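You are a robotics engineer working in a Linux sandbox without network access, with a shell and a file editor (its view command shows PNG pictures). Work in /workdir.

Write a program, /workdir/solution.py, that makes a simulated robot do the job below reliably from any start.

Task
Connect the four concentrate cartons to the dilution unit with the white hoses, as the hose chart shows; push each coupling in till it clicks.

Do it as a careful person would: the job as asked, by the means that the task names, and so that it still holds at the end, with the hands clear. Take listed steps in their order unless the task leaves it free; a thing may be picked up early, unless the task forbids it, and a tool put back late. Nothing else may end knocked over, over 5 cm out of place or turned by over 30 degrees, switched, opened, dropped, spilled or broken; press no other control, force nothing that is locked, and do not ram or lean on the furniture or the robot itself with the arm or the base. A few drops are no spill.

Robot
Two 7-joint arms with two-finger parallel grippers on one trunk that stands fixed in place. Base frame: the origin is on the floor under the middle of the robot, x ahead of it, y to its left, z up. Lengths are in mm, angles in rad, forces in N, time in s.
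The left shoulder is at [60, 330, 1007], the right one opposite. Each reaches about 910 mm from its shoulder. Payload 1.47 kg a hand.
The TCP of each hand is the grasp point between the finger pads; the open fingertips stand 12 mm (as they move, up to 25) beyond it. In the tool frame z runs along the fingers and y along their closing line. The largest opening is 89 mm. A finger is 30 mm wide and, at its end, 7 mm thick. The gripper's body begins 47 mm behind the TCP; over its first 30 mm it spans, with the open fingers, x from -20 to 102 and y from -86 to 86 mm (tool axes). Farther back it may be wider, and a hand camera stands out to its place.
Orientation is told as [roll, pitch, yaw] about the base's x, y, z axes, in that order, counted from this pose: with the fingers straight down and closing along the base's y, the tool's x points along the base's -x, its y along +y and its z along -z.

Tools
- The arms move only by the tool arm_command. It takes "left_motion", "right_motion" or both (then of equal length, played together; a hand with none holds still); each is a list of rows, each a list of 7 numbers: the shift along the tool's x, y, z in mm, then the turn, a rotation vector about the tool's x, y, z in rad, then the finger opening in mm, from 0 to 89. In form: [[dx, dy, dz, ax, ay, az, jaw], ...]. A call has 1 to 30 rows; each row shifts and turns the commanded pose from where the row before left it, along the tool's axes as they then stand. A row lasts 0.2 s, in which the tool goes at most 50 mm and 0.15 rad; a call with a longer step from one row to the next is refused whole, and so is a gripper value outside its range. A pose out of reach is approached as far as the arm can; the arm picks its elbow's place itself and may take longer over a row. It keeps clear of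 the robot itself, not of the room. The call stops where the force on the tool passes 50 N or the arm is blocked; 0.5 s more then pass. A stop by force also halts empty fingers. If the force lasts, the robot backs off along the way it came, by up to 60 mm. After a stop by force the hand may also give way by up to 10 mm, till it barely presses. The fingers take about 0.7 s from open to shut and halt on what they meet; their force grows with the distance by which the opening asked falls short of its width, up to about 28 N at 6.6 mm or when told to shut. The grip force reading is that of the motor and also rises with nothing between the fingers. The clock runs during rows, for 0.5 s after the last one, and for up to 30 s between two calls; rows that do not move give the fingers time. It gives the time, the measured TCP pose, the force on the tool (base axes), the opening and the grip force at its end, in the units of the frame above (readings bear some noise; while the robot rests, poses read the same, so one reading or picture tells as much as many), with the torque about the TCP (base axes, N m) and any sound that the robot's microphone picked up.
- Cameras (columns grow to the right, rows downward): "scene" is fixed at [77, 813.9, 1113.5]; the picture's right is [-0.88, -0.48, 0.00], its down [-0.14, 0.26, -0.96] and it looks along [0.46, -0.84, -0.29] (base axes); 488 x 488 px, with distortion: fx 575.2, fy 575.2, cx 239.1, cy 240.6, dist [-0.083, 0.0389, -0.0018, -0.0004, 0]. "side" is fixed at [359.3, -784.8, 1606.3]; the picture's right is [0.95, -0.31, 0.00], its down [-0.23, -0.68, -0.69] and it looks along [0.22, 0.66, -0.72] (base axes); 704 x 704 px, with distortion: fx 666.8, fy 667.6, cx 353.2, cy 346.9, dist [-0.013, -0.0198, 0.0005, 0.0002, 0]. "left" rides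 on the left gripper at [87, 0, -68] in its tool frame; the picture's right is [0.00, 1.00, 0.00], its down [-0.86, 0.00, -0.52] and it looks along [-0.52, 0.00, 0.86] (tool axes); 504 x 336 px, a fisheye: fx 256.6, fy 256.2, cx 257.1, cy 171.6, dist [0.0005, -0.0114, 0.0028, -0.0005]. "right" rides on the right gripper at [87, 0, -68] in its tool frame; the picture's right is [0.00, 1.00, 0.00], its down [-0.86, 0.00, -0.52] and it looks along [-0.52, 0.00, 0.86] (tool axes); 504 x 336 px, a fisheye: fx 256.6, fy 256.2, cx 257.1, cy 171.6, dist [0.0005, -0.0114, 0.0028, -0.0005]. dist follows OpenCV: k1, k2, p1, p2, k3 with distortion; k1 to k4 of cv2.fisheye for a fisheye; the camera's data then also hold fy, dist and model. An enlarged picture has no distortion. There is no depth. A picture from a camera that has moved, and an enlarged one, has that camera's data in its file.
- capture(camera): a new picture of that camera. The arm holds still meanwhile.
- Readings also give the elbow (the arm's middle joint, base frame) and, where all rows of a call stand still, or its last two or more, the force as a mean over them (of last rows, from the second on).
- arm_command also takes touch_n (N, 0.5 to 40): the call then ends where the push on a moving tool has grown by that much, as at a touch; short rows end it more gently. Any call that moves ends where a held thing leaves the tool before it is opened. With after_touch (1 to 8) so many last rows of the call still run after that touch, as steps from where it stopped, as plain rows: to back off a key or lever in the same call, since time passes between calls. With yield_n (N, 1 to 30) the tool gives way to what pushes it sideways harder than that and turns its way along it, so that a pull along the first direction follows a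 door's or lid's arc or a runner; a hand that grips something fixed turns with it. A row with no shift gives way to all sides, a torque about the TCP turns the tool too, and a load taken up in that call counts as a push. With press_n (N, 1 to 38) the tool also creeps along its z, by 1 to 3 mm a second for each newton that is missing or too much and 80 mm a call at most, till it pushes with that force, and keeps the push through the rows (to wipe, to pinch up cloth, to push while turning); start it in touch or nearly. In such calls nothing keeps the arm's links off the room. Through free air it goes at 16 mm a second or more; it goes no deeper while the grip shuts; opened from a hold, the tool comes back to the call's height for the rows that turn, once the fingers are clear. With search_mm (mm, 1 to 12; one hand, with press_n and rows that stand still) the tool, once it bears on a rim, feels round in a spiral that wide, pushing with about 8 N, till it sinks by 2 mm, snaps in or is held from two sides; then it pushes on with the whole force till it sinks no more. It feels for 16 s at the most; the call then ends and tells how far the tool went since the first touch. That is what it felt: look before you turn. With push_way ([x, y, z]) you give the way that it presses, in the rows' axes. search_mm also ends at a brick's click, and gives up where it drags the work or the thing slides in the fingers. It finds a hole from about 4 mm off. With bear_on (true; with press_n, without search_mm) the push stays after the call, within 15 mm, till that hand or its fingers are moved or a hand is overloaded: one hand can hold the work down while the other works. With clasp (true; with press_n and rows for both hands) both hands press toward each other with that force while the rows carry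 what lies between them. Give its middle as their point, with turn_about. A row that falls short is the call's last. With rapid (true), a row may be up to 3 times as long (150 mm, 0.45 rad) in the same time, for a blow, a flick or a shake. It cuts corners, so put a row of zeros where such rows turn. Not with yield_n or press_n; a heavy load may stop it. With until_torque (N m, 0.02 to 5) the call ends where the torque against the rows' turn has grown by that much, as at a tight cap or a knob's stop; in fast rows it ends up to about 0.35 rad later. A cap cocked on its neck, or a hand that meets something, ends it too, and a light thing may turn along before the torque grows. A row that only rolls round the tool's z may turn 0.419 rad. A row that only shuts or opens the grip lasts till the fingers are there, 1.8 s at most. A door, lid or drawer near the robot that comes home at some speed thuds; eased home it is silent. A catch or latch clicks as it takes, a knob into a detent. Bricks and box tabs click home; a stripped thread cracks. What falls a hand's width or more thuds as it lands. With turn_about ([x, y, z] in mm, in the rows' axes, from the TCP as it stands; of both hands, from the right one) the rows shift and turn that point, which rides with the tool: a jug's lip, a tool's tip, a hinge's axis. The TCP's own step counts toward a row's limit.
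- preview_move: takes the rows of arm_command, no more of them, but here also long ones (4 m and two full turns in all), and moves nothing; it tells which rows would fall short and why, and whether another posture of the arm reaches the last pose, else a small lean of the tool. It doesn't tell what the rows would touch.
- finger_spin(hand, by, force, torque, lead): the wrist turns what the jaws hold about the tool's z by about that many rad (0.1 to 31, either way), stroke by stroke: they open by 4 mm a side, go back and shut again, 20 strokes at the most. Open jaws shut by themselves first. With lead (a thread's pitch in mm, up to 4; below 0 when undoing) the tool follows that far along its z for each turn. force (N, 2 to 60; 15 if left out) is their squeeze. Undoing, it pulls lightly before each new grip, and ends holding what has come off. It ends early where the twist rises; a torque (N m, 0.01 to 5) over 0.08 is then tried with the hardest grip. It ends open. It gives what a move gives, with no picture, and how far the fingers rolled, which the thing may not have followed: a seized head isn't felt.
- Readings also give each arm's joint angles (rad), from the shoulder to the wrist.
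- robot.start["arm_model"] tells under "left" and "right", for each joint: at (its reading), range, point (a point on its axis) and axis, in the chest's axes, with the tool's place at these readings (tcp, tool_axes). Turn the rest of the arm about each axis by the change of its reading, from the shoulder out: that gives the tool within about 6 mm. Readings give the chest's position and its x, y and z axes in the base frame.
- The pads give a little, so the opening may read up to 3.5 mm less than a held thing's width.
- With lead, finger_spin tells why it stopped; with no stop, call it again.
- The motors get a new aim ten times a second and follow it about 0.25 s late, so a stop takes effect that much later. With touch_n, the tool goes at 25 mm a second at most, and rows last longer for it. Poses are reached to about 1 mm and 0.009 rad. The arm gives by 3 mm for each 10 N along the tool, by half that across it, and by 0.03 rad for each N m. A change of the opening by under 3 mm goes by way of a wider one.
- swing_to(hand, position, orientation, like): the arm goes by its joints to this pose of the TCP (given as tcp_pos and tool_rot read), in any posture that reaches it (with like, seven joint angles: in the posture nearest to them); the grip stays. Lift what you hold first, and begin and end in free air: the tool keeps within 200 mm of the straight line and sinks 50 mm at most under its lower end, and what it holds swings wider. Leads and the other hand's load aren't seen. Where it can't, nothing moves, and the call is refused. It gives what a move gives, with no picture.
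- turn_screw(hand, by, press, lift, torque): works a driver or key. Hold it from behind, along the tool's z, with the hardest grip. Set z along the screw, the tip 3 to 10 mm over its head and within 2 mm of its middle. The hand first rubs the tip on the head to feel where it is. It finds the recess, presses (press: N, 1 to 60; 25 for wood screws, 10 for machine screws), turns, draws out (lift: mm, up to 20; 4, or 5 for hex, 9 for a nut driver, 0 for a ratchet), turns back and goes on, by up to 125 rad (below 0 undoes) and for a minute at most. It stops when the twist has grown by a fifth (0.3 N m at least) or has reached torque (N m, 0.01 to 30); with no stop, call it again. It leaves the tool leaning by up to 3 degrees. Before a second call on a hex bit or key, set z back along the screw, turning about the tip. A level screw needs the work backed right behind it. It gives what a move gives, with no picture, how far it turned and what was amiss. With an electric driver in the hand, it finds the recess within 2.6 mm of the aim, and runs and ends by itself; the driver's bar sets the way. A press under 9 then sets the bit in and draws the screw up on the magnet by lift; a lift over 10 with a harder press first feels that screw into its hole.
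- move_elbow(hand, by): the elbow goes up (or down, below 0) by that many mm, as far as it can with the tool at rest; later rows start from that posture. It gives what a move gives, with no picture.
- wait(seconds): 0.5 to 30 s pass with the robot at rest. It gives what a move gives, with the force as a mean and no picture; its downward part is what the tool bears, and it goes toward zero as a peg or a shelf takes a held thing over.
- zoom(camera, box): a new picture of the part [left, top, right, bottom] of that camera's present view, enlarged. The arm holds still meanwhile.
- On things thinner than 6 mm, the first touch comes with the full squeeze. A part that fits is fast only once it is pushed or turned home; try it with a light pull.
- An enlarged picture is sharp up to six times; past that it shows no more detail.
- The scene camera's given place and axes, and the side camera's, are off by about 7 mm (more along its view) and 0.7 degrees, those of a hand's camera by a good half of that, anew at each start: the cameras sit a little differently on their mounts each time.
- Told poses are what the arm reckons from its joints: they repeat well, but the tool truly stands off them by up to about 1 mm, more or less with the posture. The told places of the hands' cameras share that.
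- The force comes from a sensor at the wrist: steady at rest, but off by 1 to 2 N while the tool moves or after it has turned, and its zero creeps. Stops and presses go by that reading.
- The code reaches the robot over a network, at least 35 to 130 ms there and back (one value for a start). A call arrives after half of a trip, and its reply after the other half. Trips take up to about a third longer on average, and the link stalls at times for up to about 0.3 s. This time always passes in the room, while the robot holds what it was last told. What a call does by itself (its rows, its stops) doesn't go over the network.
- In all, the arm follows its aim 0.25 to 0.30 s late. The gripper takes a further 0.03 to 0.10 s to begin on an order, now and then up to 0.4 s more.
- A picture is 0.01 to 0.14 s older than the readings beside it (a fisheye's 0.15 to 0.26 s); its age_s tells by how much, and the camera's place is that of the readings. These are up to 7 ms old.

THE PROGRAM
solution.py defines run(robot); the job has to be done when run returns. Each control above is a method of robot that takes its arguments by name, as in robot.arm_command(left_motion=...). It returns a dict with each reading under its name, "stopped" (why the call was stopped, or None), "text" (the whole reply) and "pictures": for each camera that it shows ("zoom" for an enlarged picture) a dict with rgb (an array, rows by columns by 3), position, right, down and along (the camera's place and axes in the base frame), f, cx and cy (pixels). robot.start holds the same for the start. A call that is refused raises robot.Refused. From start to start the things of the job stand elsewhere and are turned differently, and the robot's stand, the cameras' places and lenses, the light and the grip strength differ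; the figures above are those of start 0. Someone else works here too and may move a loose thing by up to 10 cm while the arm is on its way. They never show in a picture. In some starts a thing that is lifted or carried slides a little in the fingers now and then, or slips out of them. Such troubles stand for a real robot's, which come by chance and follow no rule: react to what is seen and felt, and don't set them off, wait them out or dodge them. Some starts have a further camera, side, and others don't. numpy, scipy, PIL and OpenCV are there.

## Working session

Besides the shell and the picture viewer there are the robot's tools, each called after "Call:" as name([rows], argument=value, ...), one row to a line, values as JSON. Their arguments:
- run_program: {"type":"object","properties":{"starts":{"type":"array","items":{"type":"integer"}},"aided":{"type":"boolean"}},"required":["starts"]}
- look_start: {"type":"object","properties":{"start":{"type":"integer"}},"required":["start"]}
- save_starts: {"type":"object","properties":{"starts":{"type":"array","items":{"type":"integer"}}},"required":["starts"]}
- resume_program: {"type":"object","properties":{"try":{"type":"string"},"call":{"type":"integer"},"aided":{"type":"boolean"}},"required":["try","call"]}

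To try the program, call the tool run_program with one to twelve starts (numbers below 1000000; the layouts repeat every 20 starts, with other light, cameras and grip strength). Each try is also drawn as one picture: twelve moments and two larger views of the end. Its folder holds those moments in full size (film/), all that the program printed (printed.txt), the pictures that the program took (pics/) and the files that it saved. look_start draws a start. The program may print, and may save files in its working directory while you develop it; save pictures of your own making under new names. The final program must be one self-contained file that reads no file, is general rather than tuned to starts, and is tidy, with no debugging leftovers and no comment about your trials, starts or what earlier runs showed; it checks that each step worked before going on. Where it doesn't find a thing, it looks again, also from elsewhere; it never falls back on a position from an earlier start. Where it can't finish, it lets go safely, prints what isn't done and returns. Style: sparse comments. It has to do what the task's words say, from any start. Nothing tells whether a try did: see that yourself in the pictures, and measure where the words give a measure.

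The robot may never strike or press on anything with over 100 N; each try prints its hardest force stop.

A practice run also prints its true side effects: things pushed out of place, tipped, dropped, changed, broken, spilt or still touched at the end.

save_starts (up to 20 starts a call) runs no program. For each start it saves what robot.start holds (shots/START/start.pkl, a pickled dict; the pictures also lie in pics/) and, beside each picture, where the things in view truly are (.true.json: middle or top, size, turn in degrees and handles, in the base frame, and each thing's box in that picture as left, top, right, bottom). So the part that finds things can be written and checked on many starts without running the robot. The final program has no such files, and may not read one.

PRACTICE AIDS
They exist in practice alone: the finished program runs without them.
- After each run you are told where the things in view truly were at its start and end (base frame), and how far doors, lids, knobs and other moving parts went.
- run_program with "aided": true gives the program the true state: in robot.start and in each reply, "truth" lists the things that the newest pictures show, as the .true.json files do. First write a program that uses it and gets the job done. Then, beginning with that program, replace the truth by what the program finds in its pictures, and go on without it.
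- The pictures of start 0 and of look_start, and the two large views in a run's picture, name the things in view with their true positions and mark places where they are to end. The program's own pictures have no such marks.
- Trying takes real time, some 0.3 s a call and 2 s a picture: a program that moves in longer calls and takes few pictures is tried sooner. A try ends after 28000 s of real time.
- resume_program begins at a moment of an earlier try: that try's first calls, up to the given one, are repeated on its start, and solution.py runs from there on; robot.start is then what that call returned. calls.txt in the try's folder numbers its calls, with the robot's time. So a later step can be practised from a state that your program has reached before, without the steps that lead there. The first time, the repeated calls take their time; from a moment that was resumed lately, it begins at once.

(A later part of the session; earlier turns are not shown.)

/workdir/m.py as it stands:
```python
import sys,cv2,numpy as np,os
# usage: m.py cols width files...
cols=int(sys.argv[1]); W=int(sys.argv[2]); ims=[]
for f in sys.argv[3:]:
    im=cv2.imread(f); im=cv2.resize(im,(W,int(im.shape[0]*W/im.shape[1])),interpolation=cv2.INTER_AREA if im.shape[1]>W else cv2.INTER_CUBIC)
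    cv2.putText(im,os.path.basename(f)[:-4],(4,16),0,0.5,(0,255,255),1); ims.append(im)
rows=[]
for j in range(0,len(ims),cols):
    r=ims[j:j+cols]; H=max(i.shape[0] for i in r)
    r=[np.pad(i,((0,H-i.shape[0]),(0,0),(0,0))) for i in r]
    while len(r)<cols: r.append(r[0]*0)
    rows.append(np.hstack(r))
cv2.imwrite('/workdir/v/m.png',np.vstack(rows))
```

```bash
cd /workdir && cat src/a_head.py src/b_board.py src/c_hoses.py src/d_grasp.py
```

```text
"""Connects the four concentrate cartons to the dilution unit as the hose chart shows."""
import itertools
import re
from contextlib import suppress
from dataclasses import dataclass
from functools import cached_property

import cv2
import numpy as np
from scipy import ndimage
from scipy.optimize import least_squares
from scipy.signal import lfilter
from scipy.spatial import cKDTree
from scipy.spatial.transform import Rotation

HANDS = {"right": -1, "left": 1}
UP = np.array([0.0, 0.0, 1.0])

# Sizes of the parts in mm. Sockets are counted from left to right along the board.
SOCKETS = np.array([262.0, 166.0, 78.0, 26.0, -26.0, -78.0, -166.0, -262.0])
SOCKET_NAMES = ("carton 1", "carton 2", "inlet A", "inlet B", "inlet C", "inlet D", "carton 3", "carton 4")
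CARTONS, INLETS = (0, 1, 6, 7), (2, 3, 4, 5)
SOCKET_HEIGHT, RING_RADIUS, HOLE_RADIUS = 55.0, 11.7, 3.9
BOARD_LIP, BOARD_HALF = 27.0, 310.0
# Places along a coupling's axis, from its middle.
RELIEF_END, BODY_REAR, BODY_FRONT, STEM_TIP = -25.5, -15.5, 11.5, 25.5
BODY_RADIUS, RELIEF_RADIUS, LATCH_TOP = 7.5, 3.7, 8.0
HOSE_RADIUS, HOSE_LENGTH = 2.75, 380.0
FINGER_REACH, FINGER_HALF = 25.2, 14.5


class Trouble(Exception):
    """A step did not work out; the caller may look again and retry."""


def unit(v):
    return v / np.linalg.norm(v, axis=-1, keepdims=True)


def heading(yaw):
    return np.array([np.cos(yaw), np.sin(yaw), 0.0])


def leftward(yaw):
    return heading(yaw + np.pi / 2)


def wrap(angle):
    return (angle + np.pi) % (2 * np.pi) - np.pi


def rotation_of(rpy):
    return Rotation.from_euler("xyz", rpy).as_matrix() @ np.diag([-1.0, 1.0, -1.0])


def turn_between(axes, other):
    return Rotation.from_matrix(axes.T @ other).as_rotvec()


def leaning(yaw, lean):
    """Tool axes with the fingers down, their tips swung by `lean` toward `yaw`."""
    return rotation_of([0.0, -lean, yaw])


def ramp(value, zero, one):
    return np.clip((value - zero) / (one - zero), 0, 1)


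def blur(image, sigma):
    return cv2.GaussianBlur(image, (0, 0), sigma)


def disc(radius):
    return cv2.getStructuringElement(cv2.MORPH_ELLIPSE, (2 * radius + 1,) * 2)


class View:
    """A hand camera's picture; `mount` corrects the camera's told pose, `gain` its colour cast."""

    def __init__(self, picture, mount=np.zeros(6), gain=np.ones(3)):
        self.picture, self.gain = picture, gain
        told = unit(np.array([picture[k] for k in ("right", "down", "along")], float)).T
        self.position = np.asarray(picture["position"], float) + told @ mount[:3]
        self.axes = told @ Rotation.from_rotvec(mount[3:]).as_matrix()
        self.focal = np.array([picture["f"], picture.get("fy", picture["f"])])
        self.centre = np.array([picture["cx"], picture["cy"]])
        self.fisheye = picture["dist"] if picture.get("model") == "fisheye" else None
        self.size = np.array(np.shape(picture["rgb"])[1::-1])

    @cached_property
    def rgb(self):
        return (np.asarray(self.picture["rgb"]) * self.gain).astype(np.float32)

    @cached_property
    def pale(self):
        """Log brightness that is high only where the picture is whitish."""
        return np.log(blur(self.rgb, 0.6).min(axis=2) + 10)

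    @cached_property
    def orange(self):
        """From 0 to 1, how far each pixel shows a coupling's colour, in shade or highlight."""
        red, green, blue = np.moveaxis(blur(self.rgb, 0.8), 2, 0)
        blue = blue / np.sqrt(self.gain[2])
        hue = (green - blue) / np.maximum(red - blue, 1e-3)
        chroma = (red - green) * ramp(hue, 0.17, 0.26) * ramp(hue, 0.78, 0.68)
        nearby = np.maximum(cv2.dilate(chroma, disc(9)), 32)
        return ramp(chroma * (1 + 1.5 * ramp(green, 150, 210)) / nearby, 0.25, 0.7)

    def read(self, layer, points):
        return ndimage.map_coordinates(layer, np.moveaxis(self.project(points), -1, 0)[::-1], order=1, mode="nearest")

    def stretch(self, angle):
        return np.polyval([*self.fisheye[::-1], 1.0], angle * angle)

    def project(self, points):
        local = (np.asarray(points, float) - self.position) @ self.axes
        if self.fisheye is None:
            scale = 1 / np.maximum(local[..., 2], 1e-3)
        else:
            radius = np.hypot(local[..., 0], local[..., 1]) + 1e-9
            angle = np.arctan2(radius, local[..., 2])
            scale = angle * self.stretch(np.minimum(angle, 1.3)) / radius
        return local[..., :2] * scale[..., None] * self.focal + self.centre

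    def rays(self, pixels):
        flat = (np.asarray(pixels, float) - self.centre) / self.focal
        if self.fisheye is not None:
            angle = bent = np.linalg.norm(flat, axis=-1, keepdims=True) + 1e-9
            for _ in range(5):
                angle = bent / self.stretch(angle)
            flat = flat * np.tan(angle) / bent
        return unit(flat @ self.axes[:, :2].T + self.axes[:, 2])

    def on_plane(self, pixels, point, normal=UP):
        rays = self.rays(pixels)
        return self.position + rays * ((point - self.position) @ normal / (rays @ normal))[..., None]

    def sees(self, points, margin=2):
        pixels = self.project(points)
        return np.all((pixels > margin) & (pixels < self.size - 1 - margin), axis=-1)

    def sample(self, grid):
        """Colours at a rows x columns x 3 array of places; black outside the picture."""
        pixels = np.clip(self.project(grid), -9, 9999).astype(np.float32)
        return cv2.remap(self.rgb, pixels[..., 0], pixels[..., 1], cv2.INTER_LINEAR)


# ---------------------------------------------------------------- board and chart

@dataclass
class Board:
    """The sockets' face: its middle at table height and the way that couplings go in."""
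    foot: np.ndarray
    yaw: float

    @property
    def inward(self):
        return heading(self.yaw)

    @property
    def table(self):
        return self.foot[2]

    def place(self, out, left, height):
        out, left, height = (np.asarray(v, float)[..., None] for v in (out, left, height))
        return self.foot - out * self.inward + left * leftward(self.yaw) + height * UP

    def local(self, points):
        return (points - self.foot) @ np.array([-self.inward, leftward(self.yaw), UP]).T

    def socket(self, index):
        return self.place(0, SOCKETS[index], SOCKET_HEIGHT)


def ring_candidates(view):
    """Pixels that are dark, with a bright ring round them and dark again outside."""
    pale = np.log(blur(view.rgb.min(axis=2).astype(np.float32), 0.5) + 12)
    best = np.zeros_like(pale)
    size = pale.shape[::-1]

    def around(radius, squash):
        return np.array([cv2.warpAffine(pale, np.float32([[1, 0, radius * np.cos(a)],
                                                          [0, 1, radius * squash * np.sin(a)]]), size)
                         for a in np.arange(12) * np.pi / 6])

    for radius, squash in itertools.product((2.8, 3.5, 4.5, 6.0, 8.0), (0.65, 0.9)):
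        ring = around(radius, squash).min(axis=0)
        outside = np.sort(around(2.1 * radius, squash), axis=0)[-3]
        best = np.maximum(best, ring - np.maximum(pale, outside))
    rows, cols = np.nonzero((best == cv2.dilate(best, disc(5))) & (best > 0.12))
    order = np.argsort(-best[rows, cols])[:20]
    return np.stack([cols[order], rows[order]], axis=1).astype(float)


def find_board(view):
    """Matches the level row of sockets to the rings in a picture; None if it isn't there."""
    pixels = ring_candidates(view)
    rays = view.rays(pixels)
    slopes = [ray / -ray[2] for ray in rays if ray[2] < -0.15]
    best, best_score = None, 4.5
    for a, b in itertools.permutations(slopes, 2):
        yaw = np.arctan2(b[0] - a[0], a[1] - b[1])
        if abs(yaw) > 0.8:
            continue
        for i, j in itertools.combinations(range(8), 2):
            drop = (SOCKETS[i] - SOCKETS[j]) / np.linalg.norm(a - b)
            if j - i < 4 or not 60 < drop < 650:
                continue
            board = Board(view.position + drop * a - SOCKETS[i] * leftward(yaw) - SOCKET_HEIGHT * UP, yaw)
            misses = cKDTree(pixels).query(view.project(board.socket(slice(None))))[0]
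            score = np.exp(-(misses / 3.5) ** 2).sum()
            if score > best_score:
                best, best_score = board, score
    return best


def spot_rings(view, board, slack, likeness=0.85):
    """The pixel of each free socket that shows within `slack` mm of where it is expected."""
    step = 0.5
    span = np.arange(-15, 15.1, step)
    radius = np.hypot(*np.meshgrid(span, span))
    pattern = blur(((radius > HOLE_RADIUS) & (radius < RING_RADIUS)).astype(np.float32), 1.2)
    across, upward = np.meshgrid(*[np.arange(-15 - slack, 15.1 + slack, step)] * 2)
    found = {}
    for index, left in enumerate(SOCKETS):
        sight = unit(board.socket(index) - view.position)
        if not view.sees(board.socket(index), 12) or sight @ board.inward < 0.45:
            continue
        patch = view.sample(board.place(0, left + across, SOCKET_HEIGHT + upward)).min(axis=2)
        match = cv2.matchTemplate(patch, pattern, cv2.TM_CCOEFF_NORMED)
        row, col = np.unravel_index(match.argmax(), match.shape)
        if match.max() < likeness or min(row, col) < 1 or max(row, col) > len(match) - 2:
            continue
        shift = [step * (at + 0.5 * (a - c) / (a - 2 * b + c)) - slack for at, (a, b, c) in
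                 ((col, match[row, col - 1:col + 2]), (row, match[row - 1:row + 2, col]))]
        found[index] = view.project(board.place(0, left + shift[0], SOCKET_HEIGHT + shift[1]))
    return found


def fit_mount(sightings, board, trust):
    """Fits a camera's mount to (picture, rings) pairs; `trust` holds the board's x, y, z and yaw."""
    spread = np.array([4.0, 4.0, 6.0, 0.008, 0.008, 0.008])

    def misses(x):
        guess = Board(x[6:9], x[9])
        parts = [(View(picture, x[:6]).project(guess.socket(list(rings))) - list(rings.values())).ravel()
                 for picture, rings in sightings if rings]
        return np.concatenate(parts + [np.r_[0.4 / spread, trust] * (x - first)])

    first = np.r_[np.zeros(6), board.foot, board.yaw]
    fit = least_squares(misses, first, loss="soft_l1", f_scale=0.5, x_scale=np.r_[spread, 4, 4, 4, 0.01])
    return fit.x[:6], Board(fit.x[6:9], fit.x[9]), np.sqrt(np.mean(fit.fun ** 2))


def white_gain(view, board, rings):
    """Channel gains that make the inlets' white rings grey."""
    turn = np.linspace(0, 2 * np.pi, 24)
    circle = 8 * (np.cos(turn)[:, None] * leftward(board.yaw) + np.sin(turn)[:, None] * UP)
    middles = view.on_plane(list(rings.values()), board.foot, board.inward)
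    white = np.median(view.sample(middles[:, None] + circle), axis=(0, 1))
    return white[0] / white


def hue_and_saturation(rgb):
    hsv = cv2.cvtColor(rgb.astype(np.float32), cv2.COLOR_RGB2HSV)
    return np.radians(hsv[..., 0]), hsv[..., 1] * hsv[..., 2] / (hsv[..., 2] + 12)


def read_chart(view, board):
    """(carton, inlet) pairs: the chart's coloured tabs stand in a row over the inlets' letters."""
    across, height = np.meshgrid(np.arange(-25, 26, 2.0), np.arange(70, 140, 2.0))
    colours = [np.median(view.sample(board.place(0, SOCKETS[i] + across, height)), axis=(0, 1)) for i in CARTONS]
    carton_hues = hue_and_saturation(np.array([colours]))[0][0]
    across, height = np.meshgrid(np.arange(450, -450, -1.5), np.arange(165, 420, 1.5))
    hue, saturation = hue_and_saturation(view.sample(board.place(-90, across, height)))
    offs = np.abs(wrap(hue[..., None] - carton_hues))
    blobs = []
    for k in range(4):
        mask = (saturation > 0.4) & (offs.argmin(axis=2) == k) & (offs[..., k] < 0.45)
        mask = cv2.morphologyEx(mask.astype(np.uint8), cv2.MORPH_CLOSE, disc(4))
        _, _, stats, middles = cv2.connectedComponentsWithStats(mask)
        largest = 1 + np.argsort(-stats[1:, 4])[:5]
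        blobs.append([np.r_[middles[i], stats[i, 2]] for i in largest if stats[i, 4] > 80])
    best, least = None, 0.35
    for tabs in map(np.array, itertools.product(*blobs)):
        order = np.argsort(tabs[:, 0])
        gaps = np.diff(tabs[order, :2], axis=0)
        pitch = gaps[:, 0].mean() + 1e-6
        uneven = max(np.abs(gaps - gaps.mean(axis=0)).max(), np.abs(tabs[:, 2] - 0.92 * pitch).max()) / pitch
        if uneven < least:
            best, least = [(CARTONS[k], inlet) for k, inlet in zip(order, INLETS)], uneven
    return best


# ---------------------------------------------------------------- couplings and hoses

@dataclass(eq=False)
class Coupling:
    """A loose coupling; `leg` runs from its relief along the hose to the middle of the bend."""
    middle: np.ndarray
    yaw: float
    score: float
    leg: np.ndarray = None
    mate: "Coupling" = None
    is_right: bool = None

    def along(self, distance):
        return self.middle + np.asarray(distance, float)[..., None] * heading(self.yaw)


def coupling_scores(view, middles, yaws):
    """How well a level coupling at each pose explains the picture, from 0 to about 1."""
    axes = np.stack([np.cos(yaws), np.sin(yaws), np.zeros_like(yaws)], axis=-1)
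    sight = unit(middles - view.position)
    sideways = unit(np.cross(axes, sight))
    cosine = np.sum(axes * sight, axis=-1, keepdims=True)
    slant = cosine / np.sqrt(1 - cosine ** 2)

    def read(layer, along, across):
        along = np.broadcast_to(along, (len(middles), np.shape(along)[-1]))
        points = (middles[:, None, None] + along[:, :, None, None] * axes[:, None, None]
                  + np.array(across, float)[:, None] * sideways[:, None, None])
        return view.read(layer, points).mean(axis=(1, 2))

    # Seen at a slant, the rim of a round part covers what lies beyond it.
    front = BODY_FRONT + 5.7 * np.abs(slant)
    rear = BODY_REAR + np.where(slant > 0, 5.0, 7.0) * slant
    joint = RELIEF_END + np.where(slant > 0, 2.6, 3.7) * slant
    flank, stub = np.arange(-12.0, 4, 3), np.arange(-41.0, -30, 2.5)
    body = read(view.orange, np.arange(-10.0, 10, 3), [-4.5, 0, 4.5])
    sides = read(view.orange, flank, [-6.2, 6.2]) - read(view.orange, flank, [-8.8, 8.8])
    ends = (read(view.orange, front - [0.6, 1.8], [-4, 4]) - read(view.orange, front + [0.6, 1.8], [-4, 4])
            + read(view.orange, rear + [0.6, 1.8], [0]) - read(view.orange, rear - [0.6, 1.8], [0]))
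    relief = read(view.pale, joint - [0.7, 2, 4], [-1, 1]) - read(view.pale, joint + [0.7, 2, 4], [-2, 0, 2])
    hose = read(view.pale, stub, [-1.2, 1.2]) - read(view.pale, stub, [-4.5, 4.5])
    return body * (0.2 + 0.2 * sides + 0.1 * ends + 0.25 * np.tanh(relief) + 0.15 * np.tanh(1.5 * hose))


def settle_coupling(view, middle, yaw):
    offsets = np.array(list(itertools.product(range(-2, 3), repeat=3)), float)
    for size in (0.8, 0.3):
        middles, yaws = middle + size * offsets * [1, 1, 0], yaw + 0.05 * size * offsets[:, 2]
        scores = coupling_scores(view, middles, yaws)
        middle, yaw = middles[scores.argmax()], yaws[scores.argmax()]
    weights = np.exp((scores - scores.max()) / 0.004)
    return Coupling(np.average(middles, 0, weights), wrap(np.average(yaws, 0, weights)), scores.max())


def level_grid(low, high, z, step):
    x, y = np.meshgrid(np.arange(low[0], high[0], step), np.arange(low[1], high[1], step), indexing="ij")
    return np.stack([x, y, np.full_like(x, z)], axis=-1)


def orange_places(view, board, low, high):
    """Places between the corners `low` and `high` where a small orange thing lies on the table."""
    grid = level_grid(low, high, board.table + BODY_RADIUS, 1.5)
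    core = ndimage.binary_erosion((view.read(view.orange, grid) > 0.3) & view.sees(grid), iterations=2)
    local = board.local(grid)
    points = grid[core & ((local[..., 0] > 16) | (np.abs(local[..., 1]) > BOARD_HALF))]
    labels, count = ndimage.label(view.orange > 0.3)
    blob = ndimage.map_coordinates(labels, view.project(points).T[::-1], order=0)
    return points[np.bincount(blob, minlength=count + 1)[blob] < 900]


def find_couplings(view, board, low, high):
    points = orange_places(view, board, low, high)
    if not len(points):
        return []
    turns = np.arange(48) * np.pi / 24
    scores = np.array([coupling_scores(view, points, np.full(len(points), yaw)) for yaw in turns])
    yaws, scores = turns[scores.argmax(axis=0)], scores.max(axis=0)
    found = []
    while scores.max() > 0.45:
        best = scores.argmax()
        coupling = settle_coupling(view, points[best], yaws[best])
        scores[best] = 0
        scores[cKDTree(coupling.along(np.arange(-14, 13, 2))).query(points)[0] < 10] = 0
        if coupling.score > 0.55:
            found.append(coupling)
    return found


def hose_evidence(view, board, low, high):
    """A function that tells, from 0 to 1, how much places on the table look like a hose's middle."""
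    pale = view.read(view.pale, level_grid(low, high, board.table + 4, 1.0))
    thin = ramp(cv2.morphologyEx(pale, cv2.MORPH_TOPHAT, disc(7)), 0.05, 0.5)

    def evidence(points, directions):
        normal = np.stack([-np.sin(directions), np.cos(directions)], axis=-1)

        def at(layer, offset):
            return ndimage.map_coordinates(layer, (points + offset * normal - low[:2]).T, order=1, mode="nearest")

        middle = at(pale, 0)
        ridge = middle - np.maximum(np.minimum(at(pale, 2.6), at(pale, 4)), np.minimum(at(pale, -2.6), at(pale, -4)))
        groove = np.minimum(at(pale, 5), at(pale, -5)) - 0.5 * (at(pale, 1.5) + at(pale, -1.5))
        lit = ramp(middle, 4.0, 4.4)
        return 0.5 * at(thin, 0) + 0.5 * np.tanh(np.maximum(ridge, 0) / 0.15) + 0.3 * lit * ramp(groove, 0.02, 0.15)

    return evidence


def follow_leg(coupling, evidence, taken=np.zeros((0, 2)), step=5.0):
    """Beam search along half a hose; returns the best paths, their last directions and scores."""
    count = int(round(HOSE_LENGTH / 2 / step))
    turns = np.linspace(-0.5, 0.5, 15)
    paths = coupling.along([RELIEF_END])[None, :, :2]
    directions, scores = np.array([coupling.yaw + np.pi]), np.zeros(1)
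    for i in range(count):
        usual, spread = (0.2, 0.45) if i >= count - 7 else (0.0, 0.25)
        parents = np.repeat(np.arange(len(paths)), len(turns))
        turn = np.tile(turns, len(paths))
        directions = directions[parents] + turn
        stride = step * np.stack([np.cos(directions), np.sin(directions)], axis=-1)
        ends = paths[parents, -1] + stride
        share = np.where(cKDTree(taken).query(ends)[0] < 3.7, 0.15, 0.5)
        scores = (scores[parents] - ((np.abs(turn) - usual) / spread) ** 2
                  + share * (evidence(ends, directions) + evidence(ends - stride / 2, directions)))
        order = np.argsort(-scores)
        cells = np.round(np.c_[ends / 1.5, directions / 0.12][order]).astype(np.int64) @ [1, 4096, 4096 ** 2]
        keep = order[np.sort(np.unique(cells, return_index=True)[1])[:600]]
        paths = np.concatenate([paths[parents[keep]], ends[keep, None]], axis=1)
        directions, scores = directions[keep], scores[keep]
    return paths, directions, scores / count


def follow_legs(couplings, evidence):
    """Of two legs that run along one strand, the one with the better other way has to take that."""
    beams = [follow_leg(coupling, evidence) for coupling in couplings]
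    for pair in itertools.combinations(range(len(beams)), 2):
        paths = [beams[i][0][0] for i in pair]
        if np.sum(cKDTree(paths[0]).query(paths[1])[0] < 3) > 7:
            detours = {i: follow_leg(couplings[i], evidence, taken[:-6]) for i, taken in zip(pair, paths[::-1])}
            loser = max(pair, key=lambda i: detours[i][2][0] - beams[i][2][0])
            beams[loser] = detours[loser]
    return beams


def best_pairing(free, worth):
    """The disjoint pairs among the indices `free` with the largest total worth."""
    if len(free) < 2:
        return 0.0, []
    options = [best_pairing(free[1:], worth)]
    for other in free[1:]:
        if (free[0], other) in worth:
            total, pairs = best_pairing([i for i in free[1:] if i != other], worth)
            options.append((total + worth[free[0], other], pairs + [(free[0], other)]))
    return max(options, key=lambda option: option[0])


def trace_hoses(view, board, couplings, low, high):
    """Gives each coupling its leg and, where two legs meet in a bend, its mate and its side of that bend."""
    beams = follow_legs(couplings, hose_evidence(view, board, low - 60, high + 60))
    worth, choice = {}, {}
    for i, j in itertools.combinations(range(len(couplings)), 2):
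        (paths_a, ways_a, scores_a), (paths_b, ways_b, scores_b) = beams[i], beams[j]
        gap = np.linalg.norm(paths_a[:, None, -1] - paths_b[None, :, -1], axis=-1)
        kink = np.abs(wrap(ways_a[:, None] - ways_b + np.pi))
        joined = (scores_a[:, None] + scores_b) / 2 - 0.013 * ((gap / 5) ** 2 + (kink / 0.5) ** 2)
        if joined.max() > 0.45:
            worth[i, j], choice[i, j] = joined.max(), np.unravel_index(joined.argmax(), joined.shape)
    picks = {}
    for i, j in best_pairing(list(range(len(couplings))), worth)[1]:
        couplings[i].mate, couplings[j].mate = couplings[j], couplings[i]
        picks[i], picks[j] = choice[i, j]
    for i, coupling in enumerate(couplings):
        path = beams[i][0][picks.get(i, 0)]
        coupling.leg = np.c_[path, np.full(len(path), board.table + HOSE_RADIUS)]
    for coupling in couplings:
        if coupling.mate:
            own, other = coupling.leg[-10] - coupling.leg[-1], coupling.mate.leg[-10] - coupling.leg[-1]
            coupling.is_right = bool(np.cross(own, other)[2] > 0)


def held_pitch(view, middle, yaw):
    """How far the nose of a held coupling has tipped up, judged from how long the coupling looks."""
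    along = np.arange(-50, 70, 0.5)
    grid = middle + along[:, None, None] * heading(yaw) + np.arange(-14, 15)[:, None] * leftward(yaw)
    column = 7 + np.convolve(np.sum(view.read(view.orange, grid) > 0.4, axis=0), np.ones(15), "valid").argmax()
    line, strip = grid[:, column], grid[:, column - 1:column + 2]
    runs, count = ndimage.label((view.read(view.orange, strip).mean(axis=1) > 0.4) & (along > 5))
    if not count:
        return 0.0
    front = np.flatnonzero(runs == np.bincount(runs)[1:].argmax() + 1)[-1]
    red = np.log(view.sample(strip)[..., 0].mean(axis=1) + 10)
    darkening = sum(size * ndimage.gaussian_filter1d(red, size, order=1) for size in (2, 6))
    rays = unit(line[[np.argmin(darkening * (np.abs(along + 28) < 12)), front]] - view.position)
    pitches = np.linspace(-0.5, 0.8, 131)[:, None]
    axes = np.cos(pitches) * heading(yaw) + np.sin(pitches) * UP
    normals = np.cross(axes, leftward(yaw))
    ranges = (normals @ (middle - view.position)[:, None] + [RELIEF_RADIUS, LATCH_TOP]) / (normals @ rays.T)
    lengths = np.diff(ranges * (axes @ rays.T))
    return float(pitches[np.abs(lengths - (BODY_FRONT - RELIEF_END)).argmin(), 0])


# ---------------------------------------------------------------- grasps

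LEAN = 0.2
PAD_REACH = FINGER_REACH - 3
BODY_SETBACKS, RELIEF_SETBACK = (8.0, 13.0), 32.0
FINGER_THICKNESS = 8.0
# Corners of the nearly shut gripper in the tool frame.
HULL = np.array([[x, side * y, z] for side in (-1, 1) for x, y, z in
                 ((-15, 22, 25), (15, 22, 25), (-20, 62, -47), (102, 62, -47), (-60, 18, -85), (-60, 18, -125))])


@dataclass(eq=False)
class Grasp:
    """A hold `setback` mm behind a coupling's middle, with `gaps` to the right and left pad.

    Under a plugged hose, the fingers come down off by `sidestep` and then brush that hose aside.
    """
    coupling: Coupling
    setback: float
    point: np.ndarray
    yaw: float
    width: float
    gaps: np.ndarray
    sidestep: np.ndarray = None

    @property
    def on_body(self):
        return self.setback in BODY_SETBACKS

    @property
    def opening(self):
        return self.width + np.maximum(self.gaps, 0).sum()

    def pose(self, point, yaw, floor):
        """The tool's pose with the pads round `point` and the fingertips at height `floor`."""
        lean = LEAN * self.on_body
        position = point - PAD_REACH * np.sin(lean) * heading(yaw)
        position[2] = floor + fingertip_drop(lean)
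        return position, leaning(yaw, lean)

    @property
    def between_pads(self):
        right, left = np.maximum(self.gaps, 0)
        return self.point + (left - right) / 2 * leftward(self.yaw)

    def approach(self, floor, aside=True):
        return self.pose(self.between_pads + aside * self.sidestep, self.yaw, floor)


def fingertip_drop(lean):
    return FINGER_REACH * np.cos(lean) + FINGER_HALF * np.sin(lean)


def clears_board(board, pose):
    """Whether the gripper stays in front of the board and of what stands in line with it."""
    out, left, height = board.local(pose[0] + HULL @ pose[1].T).T
    limit = np.where(np.abs(left) > BOARD_HALF, 20, np.where(height < 15, BOARD_LIP + 1, 6))
    return bool(np.all(out > limit))


def outline(coupling):
    """Rows of x, y and radius of discs that cover a coupling and its leg."""
    along = np.arange(-24.0, 25, 3)
    radii = np.where(along < BODY_REAR, 4.0, np.where(along < BODY_FRONT + 1, BODY_RADIUS, 2.5))
    return np.r_[np.c_[coupling.along(along)[:, :2], radii],
                 np.c_[coupling.leg[:, :2], np.full(len(coupling.leg), HOSE_RADIUS)]]


def plugged_outline(board, index, bend):
    """Discs that cover a hose on its way from a socket toward its bend, which lies at `bend` along the board."""
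    out = np.arange(0.0, 135, 4)
    left = SOCKETS[index] + (bend - SOCKETS[index]) * np.interp(out, (40, 65, 100, 150), (0, 0.04, 0.24, 0.6))
    return np.c_[board.place(out, left, 0)[:, :2], np.where(out < 30, BODY_RADIUS, 4.0)]


def finger_gaps(point, yaw, radius, discs):
    """Gaps that put each finger midway between the part and whatever lies beside it."""
    along, across = ((discs[:, :2] - point[:2]) @ np.array([heading(yaw), leftward(yaw)])[:, :2].T).T
    room = np.abs(across) - discs[:, 2] - radius - FINGER_THICKNESS
    beside = np.abs(along) < FINGER_HALF + 4
    return np.array([room[beside & (side * across >= 0)].min(initial=13.0) / 2 for side in (-1, 1)])


def sidestep_for(grasp, overhead, board):
    """The least shift along the board that takes the open fingers out from under the discs."""
    for size in sorted(range(-32, 33, 2), key=abs):
        shift = size * leftward(board.yaw)
        if finger_gaps(grasp.between_pads + shift, grasp.yaw, grasp.opening / 2, overhead).min() > 1:
            return shift
    return None


def grasps_of(coupling, discs, overhead, board):
    """The ways to hold a coupling, or the hose behind it, among the things that the discs cover."""
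    holds = [(setback, coupling.along(-setback), coupling.yaw, BODY_RADIUS) for setback in BODY_SETBACKS]
    holds.append((RELIEF_SETBACK, coupling.along(-RELIEF_SETBACK), coupling.yaw, RELIEF_RADIUS))
    for i in range(4, 32, 2):
        chord = coupling.leg[i - 3] - coupling.leg[i + 3]
        holds.append((5 * i - RELIEF_END, coupling.leg[i - 3:i + 4].mean(axis=0),
                      np.arctan2(chord[1], chord[0]), HOSE_RADIUS))
    grasps = [Grasp(coupling, setback, point, yaw, 2 * radius, finger_gaps(point, yaw, radius, discs))
              for setback, point, yaw, radius in holds]
    for grasp in grasps:
        grasp.sidestep = sidestep_for(grasp, overhead, board)
    return [grasp for grasp in grasps if grasp.sidestep is not None and clears_board(board, grasp.approach(board.table))]
```

```bash
cd /workdir && sed -n 160,195p src/f_job.py; cat mk.sh lg.sh; cat dbg.py; cat sm.py; cat pic.py
```

```text
        for grasp in self.grasps([coupling], couplings):
            if (grasp.on_body and self.drawback(grasp) < 55 + 10 * len(self.tried)
                    and self.arms.get_ready(self.descent(grasp) + [home])):
                return grasp
        return None

    # Handling

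    def rise(self):
        arms = self.arms
        for height, jaw in ((25, arms.jaw), (HOVER + 15, max(arms.jaw, 36))):
            lift = self.board.table + FINGER_REACH + height - arms.position[2]
            if lift > 0:
                arms.move((arms.position + lift * UP, arms.axes), pace=20, jaw=jaw)

    def aim(self, grasp):
        """Corrects a grasp by a picture from just above it."""
        view = self.arms.look()
        low, high = grasp.point - 45, grasp.point + 45
        if grasp.setback <= RELIEF_SETBACK:
            for seen in find_couplings(view, self.board, low, high):
                if np.linalg.norm(seen.middle - grasp.coupling.middle) < 10 and abs(wrap(seen.yaw - grasp.yaw)) < 0.3:
                    grasp.point, grasp.yaw = seen.along(-grasp.setback), seen.yaw
                    return
            if view.read(view.orange, grasp.coupling.along(np.arange(-10, 20, 2))).mean() > 0.2:
                return
        else:
            shifts = np.arange(-6, 6.1, 0.5)[:, None] * leftward(grasp.yaw)
            lines = grasp.point + shifts[:, None] + np.arange(-14, 15, 2)[:, None] * heading(grasp.yaw)
            fits = hose_evidence(view, self.board, low, high)(lines[..., :2].reshape(-1, 2), grasp.yaw)
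            fits = ndimage.gaussian_filter1d(fits.reshape(len(shifts), -1).mean(axis=1), 2)
            if fits.max() > 0.5:
                grasp.point = grasp.point + shifts[fits.argmax()]
                return
        raise Trouble("the hose is not where it was")

#!/bin/bash
# mk.sh [final | state.pkl]
cd /workdir
if [ "$1" = final ]; then cat src/*.py > solution.py; else cat src/*.py dbg.py > solution.py; fi
if [[ "$1" == *.pkl ]]; then echo "RESUME = '$(base64 -w0 $1)'" >> solution.py; fi
python -m py_compile solution.py && wc -l solution.py
grep -v -e "touch_n': 3}" -e "  held " -e let_go -e "   aim " runs/$1/log.txt | sed 's/stopped in row.*changed by.*/touch/; s/  */ /g' | cut -c1-${2:-230}


# ---- development harness
import pickle, base64, time, traceback
RESUME = None
np.set_printoptions(precision=1, suppress=True, linewidth=200)
_LOG = open('log.txt', 'w', buffering=1)
_J = [None]
class _Count:
    def __init__(s, r): s.r = r; s.n = 0
    def __getattr__(s, k):
        v = getattr(s.r, k)
        if k in ('Refused', 'start'): return v
        def f(**a):
            s.n += 1
            r = v(**a)
            if k == 'arm_command':
                h = 'left' if 'left_motion' in a else 'right'
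                o = {x: y for x, y in a.items() if 'motion' not in x and x != 'push_way'}
                if o or r['stopped'] or r.get('heard'):
                    b = _J[0].board
                    log('    cmd', h[0], o, b.local(np.array(r[h + '_tcp_pos'])) if b else '', 'F', r[h + '_wrist_force'], 'w', r[h + '_width'], r.get('heard', ''), str(r['stopped'])[:70])
            if 'out of reach' in r['text'] or k == 'move_elbow': log('    REACH', k, [l for l in r['text'].split('\n') if 'reach' in l][0][-95:])
            return r
        return f
def log(*a):
    j = _J[0]
    print(f"[{j.arms.robot.n} {j.arms.state['time_s']:.0f}s]", *a, file=_LOG)
def _wrap(name, before=None, after=None):
    f = getattr(Job, name)
    def g(s, *a, **k):
        if before: before(s, *a)
        try: r = f(s, *a, **k)
        except Exception as e:
            if not getattr(e, 'seen', 0): log('  !!', name, repr(e)[:200]); e.seen = 1
            raise
        if after: after(s, r, *a)
        return r
    setattr(Job, name, g)
def _state(s, *a):
    d = {k: v for k, v in s.__dict__.items() if k not in ('arms', 'mishaps', 'board', 'tried')}
    pickle.dump((d, (s.board.foot, s.board.yaw), {k: getattr(s.arms, k) for k in ('hand', 'jaw', 'mount', 'gain')}), open(f'state_{s.arms.robot.n}.pkl', 'wb'))
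    log('STEP', a, sorted(s.plugged))
_th = trace_hoses
def trace_hoses(view, board, C, low, high):
    _th(view, board, C, low, high)
    im = view.sample(level_grid(low, high, board.table + 4, 1.)[:490, :540]).clip(0, 255).astype(np.uint8)
    for k, c in enumerate(C):
        col = [(255,0,0),(0,255,0),(0,128,255),(255,0,255),(0,255,255),(255,255,0),(0,0,255),(128,0,255)][min(k, C.index(c.mate)) % 8] if c.mate in C else (0, 0, 0)
        for p in c.leg: cv2.circle(im, tuple(int(round(x)) for x in (p - low)[1::-1]), 1, col, -1)
        cv2.line(im, *[tuple(int(round(x)) for x in (p - low)[1::-1]) for p in c.along([-15, 25])], (0, 0, 255) if c.is_right else (255, 255, 255), 1)
    cv2.imwrite(f'sv_{_J[0].arms.robot.n:03d}.png', im[::-1, ::-1, ::-1])
def _cs(s, c): return '(%.0f,%.0f,%.0f° %.2f %s)' % (*s.board.local(c.middle)[:2], np.degrees(wrap(c.yaw - s.board.yaw)), c.score, {True: 'R', False: 'L', None: '?'}[c.is_right])
_wrap('start_hose', _state); _wrap('finish_hose', _state)
_wrap('survey', None, lambda s, r, left, *a: log('  survey', s.arms.hand[0], round(left), *[_cs(s, c) for c in sorted(r, key=lambda c: c.middle[1])]))
_wrap('pick', lambda s, g: log('  pick', s.arms.hand[0], _cs(s, g.coupling), g.setback, g.gaps, 'ss%.0f' % np.linalg.norm(g.sidestep), 'INW' * s.arms.inward), lambda s, r, g: log('    held', s.arms.width, s.board.local(s.arms.position)))
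_wrap('aim', lambda s, g: setattr(g, 'old', (g.point, g.yaw)), lambda s, r, g: log('    aim', g.point - g.old[0], round(np.degrees(g.yaw - g.old[1]), 1)))
_wrap('plug', lambda s, g, i: log('  plug', i)); _wrap('let_go', lambda s: log('  let_go', s.board.local(s.arms.position), s.arms.width))
_wrap('shift', lambda s, o, *a: log('  shift', [(round(a[1]), a[2]) for a in o[:1]]))
_wrap('socket_in', None, lambda s, r, v, i: log('    ring', np.round(r - SOCKETS[i], 1)))
_wrap('push_home', lambda s, t: log('    touching', s.board.local(t)))
_hp = held_pitch
def held_pitch(*a):
    p = _hp(*a); log('    pitch %.2f' % p); return p
_wrap('calibrate', None, lambda s, r, *a: log('calib', r.foot, round(r.yaw, 3), s.arms.mount[s.arms.hand] * [1, 1, 1, 1e3, 1e3, 1e3]))
_init, _gb, _run = Job.__init__, Job.get_bearings, run
def _i(s, r): _J[0] = s; _init(s, r)
def _g(s):
    if not RESUME: return _gb(s)
    d, b, a = pickle.loads(base64.b64decode(RESUME)); s.__dict__.update(d); s.clicked = set(s.plugged); s.tried = []; s.board = Board(*b); s.arms.__dict__.update(a)
_print = print
def print(*a, **k):
    if a[0] != 'Trying again:': _print(*a, **k)
Job.__init__, Job.get_bearings = _i, _g
def run(robot):
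    _run(_Count(robot)); log('END', sorted(_J[0].plugged)); print('plugged', len(_J[0].plugged))
STOP_AFTER = None
def _stop(s):
    if STOP_AFTER and set(STOP_AFTER) <= s.plugged: raise SystemExit
_wrap('advance', _stop)
_wrap('check_sockets', None, lambda s, r: log('  check', sorted(s.plugged)))
_wk = Job.work
def _wk2(s):
    try: _wk(s)
    except SystemExit: pass
Job.work = _wk2
_gr = Arms.grip
def _gr2(s, jaw):
    _gr(s, jaw)
    if jaw == 0: log('    shut', s.width)
Arms.grip = _gr2
import sys,glob,re
for d in sorted(glob.glob(f'runs/{int(sys.argv[1]):03d}_*'),key=lambda d:int(d.split('start')[1])):
    L=open(d+'/log.txt').read().split('\n'); o=[]
    for l in L:
        n=l[1:].split(' ')[0]
        if ' shift ' in l and '!!' not in l: o.append('H' if '355' in l else 'd')
        elif ' pick ' in l and '!!' not in l: o[-1]+=(l.split('pick ')[1][0] if o[-1] in 'Hd' else '')+('t' if float(l.split(') ')[1].split()[0])>20 else '')+('i' if 'INW' in l else '')
        elif ' plug ' in l and '!!' not in l: o.append('P'+l[-1])
        elif 'search_mm' in l: o[-1]+='s'
        elif "touch_n': 4" in l: o[-1]+='?'
        elif 'REACH' in l: o.append('REACH@'+n)
        elif '!!' in l: o.append('!'+('slip' if 'left the tool' in l else l.split('(',1)[1][5:34])+'@'+n)
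        for w in ('thud','pop'):
            if ' %s '%w in l: o.append(w+'@'+n)
    print(d.split('_')[1],L[-2].split(']')[0][1:],'snaps',sum(' snap ' in l for l in L),'|',' '.join(o))
import sys,glob,os
def pic(run,call):
    R='runs/'+run; P=sorted(glob.glob(R+'/pics/*.png'),key=lambda p:int(os.path.basename(p).split('_')[0])); P=[p for p in P if '/000_' not in p]
    n=sum(1 for l in open(R+'/calls.txt') if l.split()[0].isdigit() and int(l.split()[0])<=int(call) and l.split()[-1] in('capture','zoom'))
    return P[n-1]
if __name__=='__main__': print(pic(*sys.argv[1:]))
```

```bash
cd /workdir && awk -F'[][ ]' '$2>=375 && $2<=420' runs/029_start66/log.txt | cut -c1-220
```

```text
[380 615s]   survey r 242
[385 619s]   survey r 66 (46,159,-30° 0.83 ?)
[386 619s]   plug 3
[386 619s]   pick r (46,159,-30° 0.83 ?) 8.0 [6.5 6.5] ss32 
[389 624s]     aim [-1.1 -0.6  0. ] -3.1
[393 628s]     cmd r {'touch_n': 7} [ 58.5 162.   44. ] F [-7.1, -7.2, 2.8] w 26.0  stopped in row 5 (right hand): the force on the tool changed by as muc
[393 630s]   !! pick Trouble('the fingers did not get down to the table')
[393 630s]   let_go [ 58.5 162.   44. ] 26.0
[395 631s]     cmd r {} [ 56.  166.5 118.6] F [0.0, 0.1, 0.1] w 35.9 pop None
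[395 632s] STEP (0, 3) [0, 1, 2, 4, 5, 6, 7]
[401 638s]   survey r 242 (54,140,-35° 0.82 ?) (51,198,43° 0.88 ?)
[402 638s]   plug 3
[402 638s]   pick r (54,140,-35° 0.82 ?) 8.0 [6.5 6.4] ss16 
[405 644s]     aim [-0.4 -1.4 -0. ] 0.4
[407 646s]     cmd r {'touch_n': 7} [ 64.1 146.5  27.7] F [-0.4, 0.1, 0.7] w 27.2  stopped in row 11 (right hand): the force on the tool changed by as mu
[409 651s]     shut 15.2
[409 651s]     held 15.2 [ 65.  146.3  28.6]
[412 656s]     ring 1.3
[412 656s]     pitch 0.10
[413 658s]     touching [35.7 27.3 77.2]
[414 658s]     cmd r {'touch_n': 5} [30.6 26.3 77. ] F [2.3, -1.8, -1.7] w 15.2  stopped in row 7 (right hand): the force on the tool changed by as muc
[415 660s]     cmd r {'press_n': 26} [20.7 26.4 75.9] F [-23.2, -4.2, 8.8] w 14.8 snap None
```

```bash
cd /workdir && R=029_start66; python m.py 3 520 $(python pic.py $R 385) $(python pic.py $R 389) $(python pic.py $R 401) $(python pic.py $R 405) $(python pic.py $R 425) $(python pic.py $R 430); awk -F'[][ ]' '$2>=415 && $2<=500' runs/029_start66/log.txt | cut -c1-200
```

```text
[415 660s]     cmd r {'press_n': 26} [20.7 26.4 75.9] F [-23.2, -4.2, 8.8] w 14.8 snap None
[424 673s]   check [0, 2, 3, 4, 5, 6, 7]
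[424 673s] STEP (4, 1) [0, 2, 3, 4, 5, 6, 7]
[428 676s]   survey r -46
[433 680s]   survey r 206
[438 684s]   survey r -46
[443 688s]   survey r 206
[447 693s]   survey r -46
[452 696s]   survey r 206
[456 700s]   survey r -46
[460 703s]   survey r 206
[466 710s]   check [0, 2, 3, 4, 5, 6, 7]
[466 710s]   !! finish_hose Trouble("the hose's free end does not show")
[466 710s]   let_go [129.5 -90.5 260.9] 88.3
[466 710s] STEP (4, 1) [0, 2, 3, 4, 5, 6, 7]
[472 714s]   survey r -46
[477 718s]   survey r 206
[482 722s]   survey r -46
[487 726s]   survey r 206
[491 731s]   survey r -46
[496 736s]   survey r 206
```

View /workdir/v/m.png

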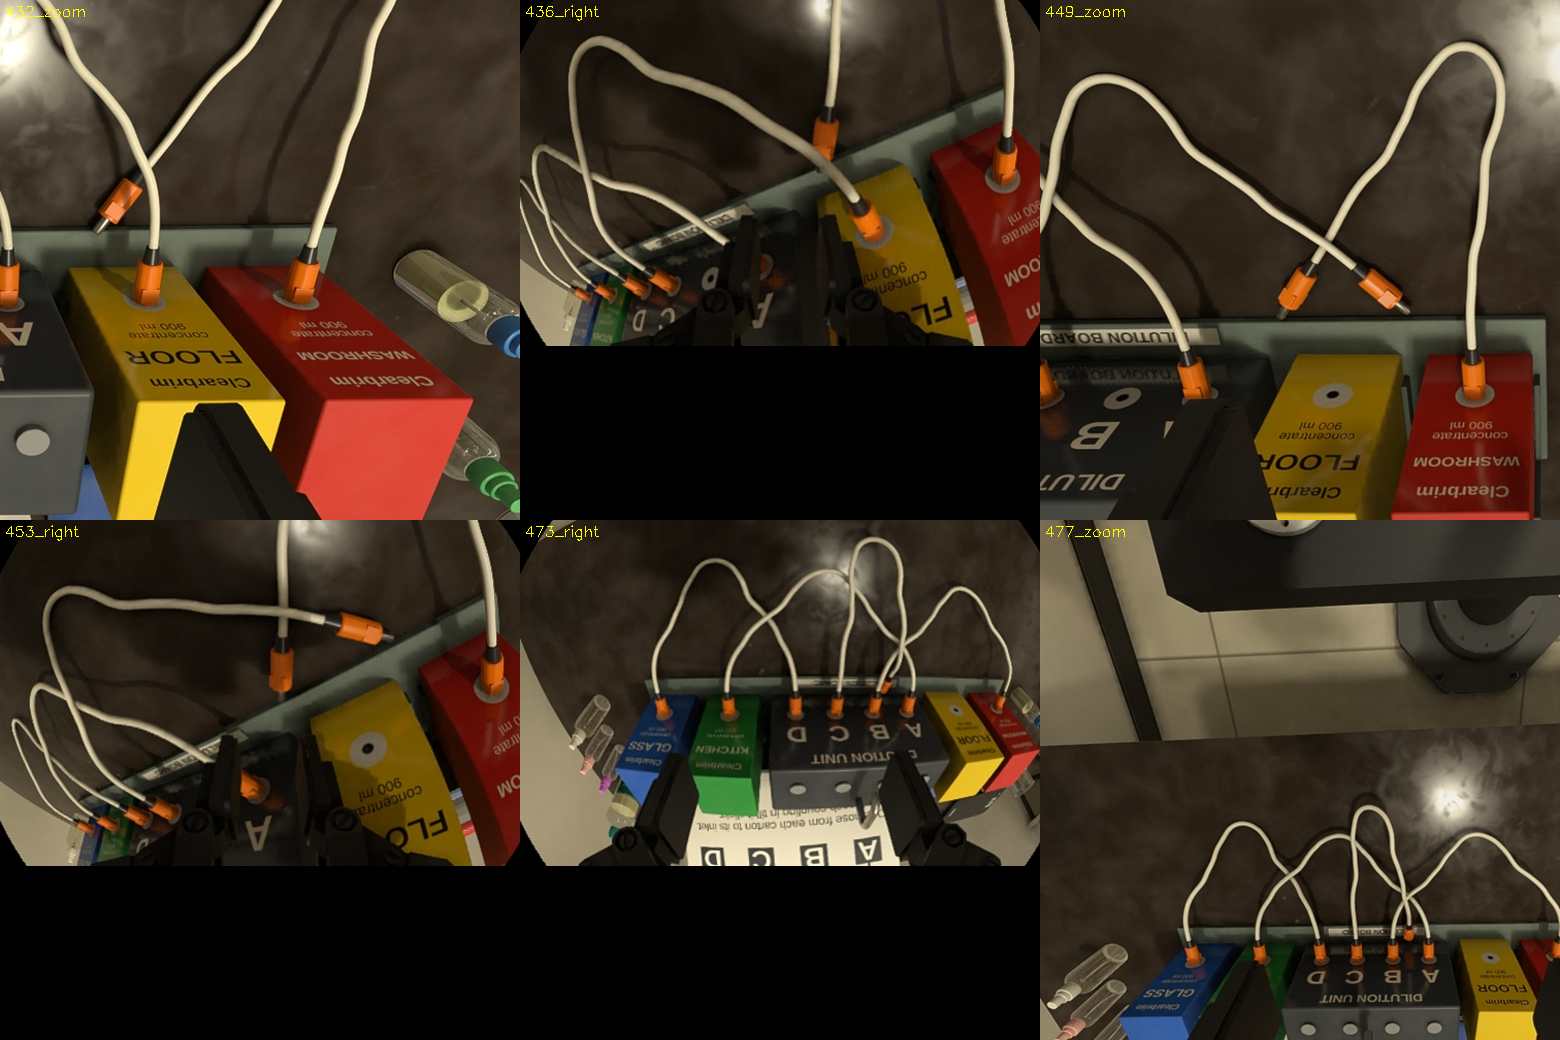

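```bash
cd /workdir && python sm.py 29 | cut -c1-600; grep -n -v "as muc" runs/029_start30/log.txt | grep -i "stopped" | cut -c1-250
```

```text
start23 372 606s snaps 8 | dr P5i !slip@78 P5i P7s Hlt dr P2s P6 Hlt drt P1s P4s dl P0 P3
start25 445 766s snaps 8 | REACH@35 dr P5i P7i !slip@104 drt P7i !slip@145 drt P7 Hlt drt P2i P6s dlt dr P1is P4 dl P0 P3s
start30 383 612s snaps 8 | drt P5is P7i Hrt drt P2 P6 Hlt drt drt P1s P4s dl P0 P3s
start32 428 726s snaps 8 | dr P5is P7s Hlt drt P2i P6s Hlt H !and can take hold of the hose@228 H !and can take hold of the hose@233 drt P1s P4s Hlt Hlt Hlt drt P0s REACH@396 P3
start35 360 568s snaps 8 | Hrt drt P5s P7is dr P2 P6 Hlt drt P1s P4s dr P0 P3s
start36 395 693s snaps 8 | REACH@34 dr P5i !slip@77 P5i P7is REACH@135 dr P2is P6 REACH@205 Hlt dr P1i drt P4s REACH@318 dl REACH@338 P0 P3
start37 347 578s snaps 8 | REACH@35 dr P5i P7i Hrt drt P2 P6i drt P1is P4s dr P0s P3
start42 681 1019s snaps 8 | dr Hrt drti P5s P7 drt drt drt Hrt drt Hrt drt Hrt drt Hrt Hrt drt !fingers did not get down to t@371 Hrt !fingers did not get down to t@384 drt drt Hrt dr P2 P6s dl Hrt drt P1s P4 dl P0s P3
start64 507 776s snaps 8 | dr P5is P7 drt drt Hrt drt P2 P6 Hlti dr P1s P4 !fingers did not get down to t@309 P4 !fingers did not get down to t@322 drt drt drt drt P4 dl P0 P3s
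start66 4114 4088s snaps 8 | Hrt drt !fingers did not get down to t@74 Hrt drti P5 P7i dr P2i P6 Hlt drt P1 P4s dl P0ss P3 !fingers did not get down to t@393 pop@395 P3 !hose's free end does not show@466 !hose's free end does not show@511 !hose's free end does not show@555 !hose's free end does not show@599 !hose's free end does not show@643 !hose's free end does not show@689 !hose's free end does not show@732 !hose's free end does not show@776 !hose's free end does not show@821 !hose's free end does not show@864 !hose's free end does not show@907 !hose's free end does not show@952 !hose's fre
1:[8 11s]     cmd r {'touch_n': 3} [109.9  60.   26.5] F [0.3, -0.1, 0.3] w 19.6  stopped in row 10 (right hand): the force on the tool changed by as mu
9:[54 73s]     cmd r {'touch_n': 3} [ 87.3 367.5  24.9] F [0.4, 0.0, 0.4] w 18.8  stopped in row 11 (right hand): the force on the tool changed by as mu
19:[75 112s]     cmd r {'touch_n': 3} [172.2  31.6  27.3] F [-0.6, -0.5, 0.8] w 27.6  stopped in row 11 (right hand): the force on the tool changed by as mu
26:[83 128s]     cmd r {'press_n': 26, 'search_mm': 7} [ 19.5 -77.3  77.3] F [-0.4, 0.2, -0.5] w 14.8 snap stopped in row 6 (right hand): it sank and bears again, or is held fro
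32:[100 169s]     cmd r {'touch_n': 3} [  64.4 -132.2   27.5] F [0.1, 0.1, -0.1] w 28.3  stopped in row 10 (right hand): the force on the tool changed by as mu
45:[129 219s]     cmd r {'touch_n': 3} [214.8 417.6  24.9] F [0.3, 0.0, 0.3] w 18.8  stopped in row 11 (right hand): the force on the tool changed by as mu
55:[148 251s]     cmd r {'touch_n': 3} [130.4  51.7  25. ] F [0.0, 0.3, 0.2] w 15.6  stopped in row 11 (right hand): the force on the tool passed its limit
65:[167 278s]     cmd r {'touch_n': 3} [100.4 144.8  27.5] F [0.6, 0.1, -0.1] w 27.6  stopped in row 11 (right hand): the force on the tool changed by as mu
78:[190 308s]     cmd r {'touch_n': 3} [53.4 27.  27.4] F [-0.1, 0.0, 0.1] w 28.3  stopped in row 11 (right hand): the force on the tool changed by as mu
101:[235 384s]     cmd r {'touch_n': 3} [133.7 199.2  25.2] F [-0.2, 0.0, 0.3] w 16.8  stopped in row 11 (right hand): the force on the tool changed by as mu
111:[254 411s]     cmd r {'touch_n': 3} [150.9 177.9  24.8] F [0.3, -0.2, 0.9] w 16.8  stopped in row 11 (right hand): the force on the tool changed by as mu
121:[273 437s]     cmd r {'touch_n': 3} [126.3 220.2  27.3] F [0.2, 0.0, 0.3] w 27.6  stopped in row 11 (right hand): the force on the tool changed by as mu
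128:[281 450s]     cmd r {'press_n': 26, 'search_mm': 7} [ 19.1 166.3  78.3] F [0.6, -0.3, -1.7] w 14.8 snap stopped in row 6 (right hand): it sank and bears again, or is held fro
134:[294 467s]     cmd r {'touch_n': 3} [ 57.9 109.9  27.4] F [-0.3, 0.4, 1.4] w 28.3  stopped in row 11 (right hand): the force on the tool changed by as mu
142:[305 484s]     cmd r {'press_n': 26, 'search_mm': 7} [ 26.7 -26.5  74.5] F [-0.5, -0.1, 0.2] w 14.8 snap stopped in row 6 (right hand): it sank and bears again, or is held fro
158:[342 548s]     cmd r {'touch_n': 3} [174.6 380.7  26.9] F [0.4, -0.2, 0.7] w 27.6  stopped in row 11 (right hand): the force on the tool changed by as mu
171:[365 580s]     cmd r {'touch_n': 3} [ 61.8 210.3  27.3] F [0.2, 0.0, 0.5] w 28.1  stopped in row 11 (right hand): the force on the tool changed by as mu
178:[373 594s]     cmd r {'press_n': 26, 'search_mm': 7} [17.2 25.9 76.6] F [-0.6, -0.8, -0.2] w 14.8 snap stopped in row 6 (right hand): it sank and bears again, or is held fro
```

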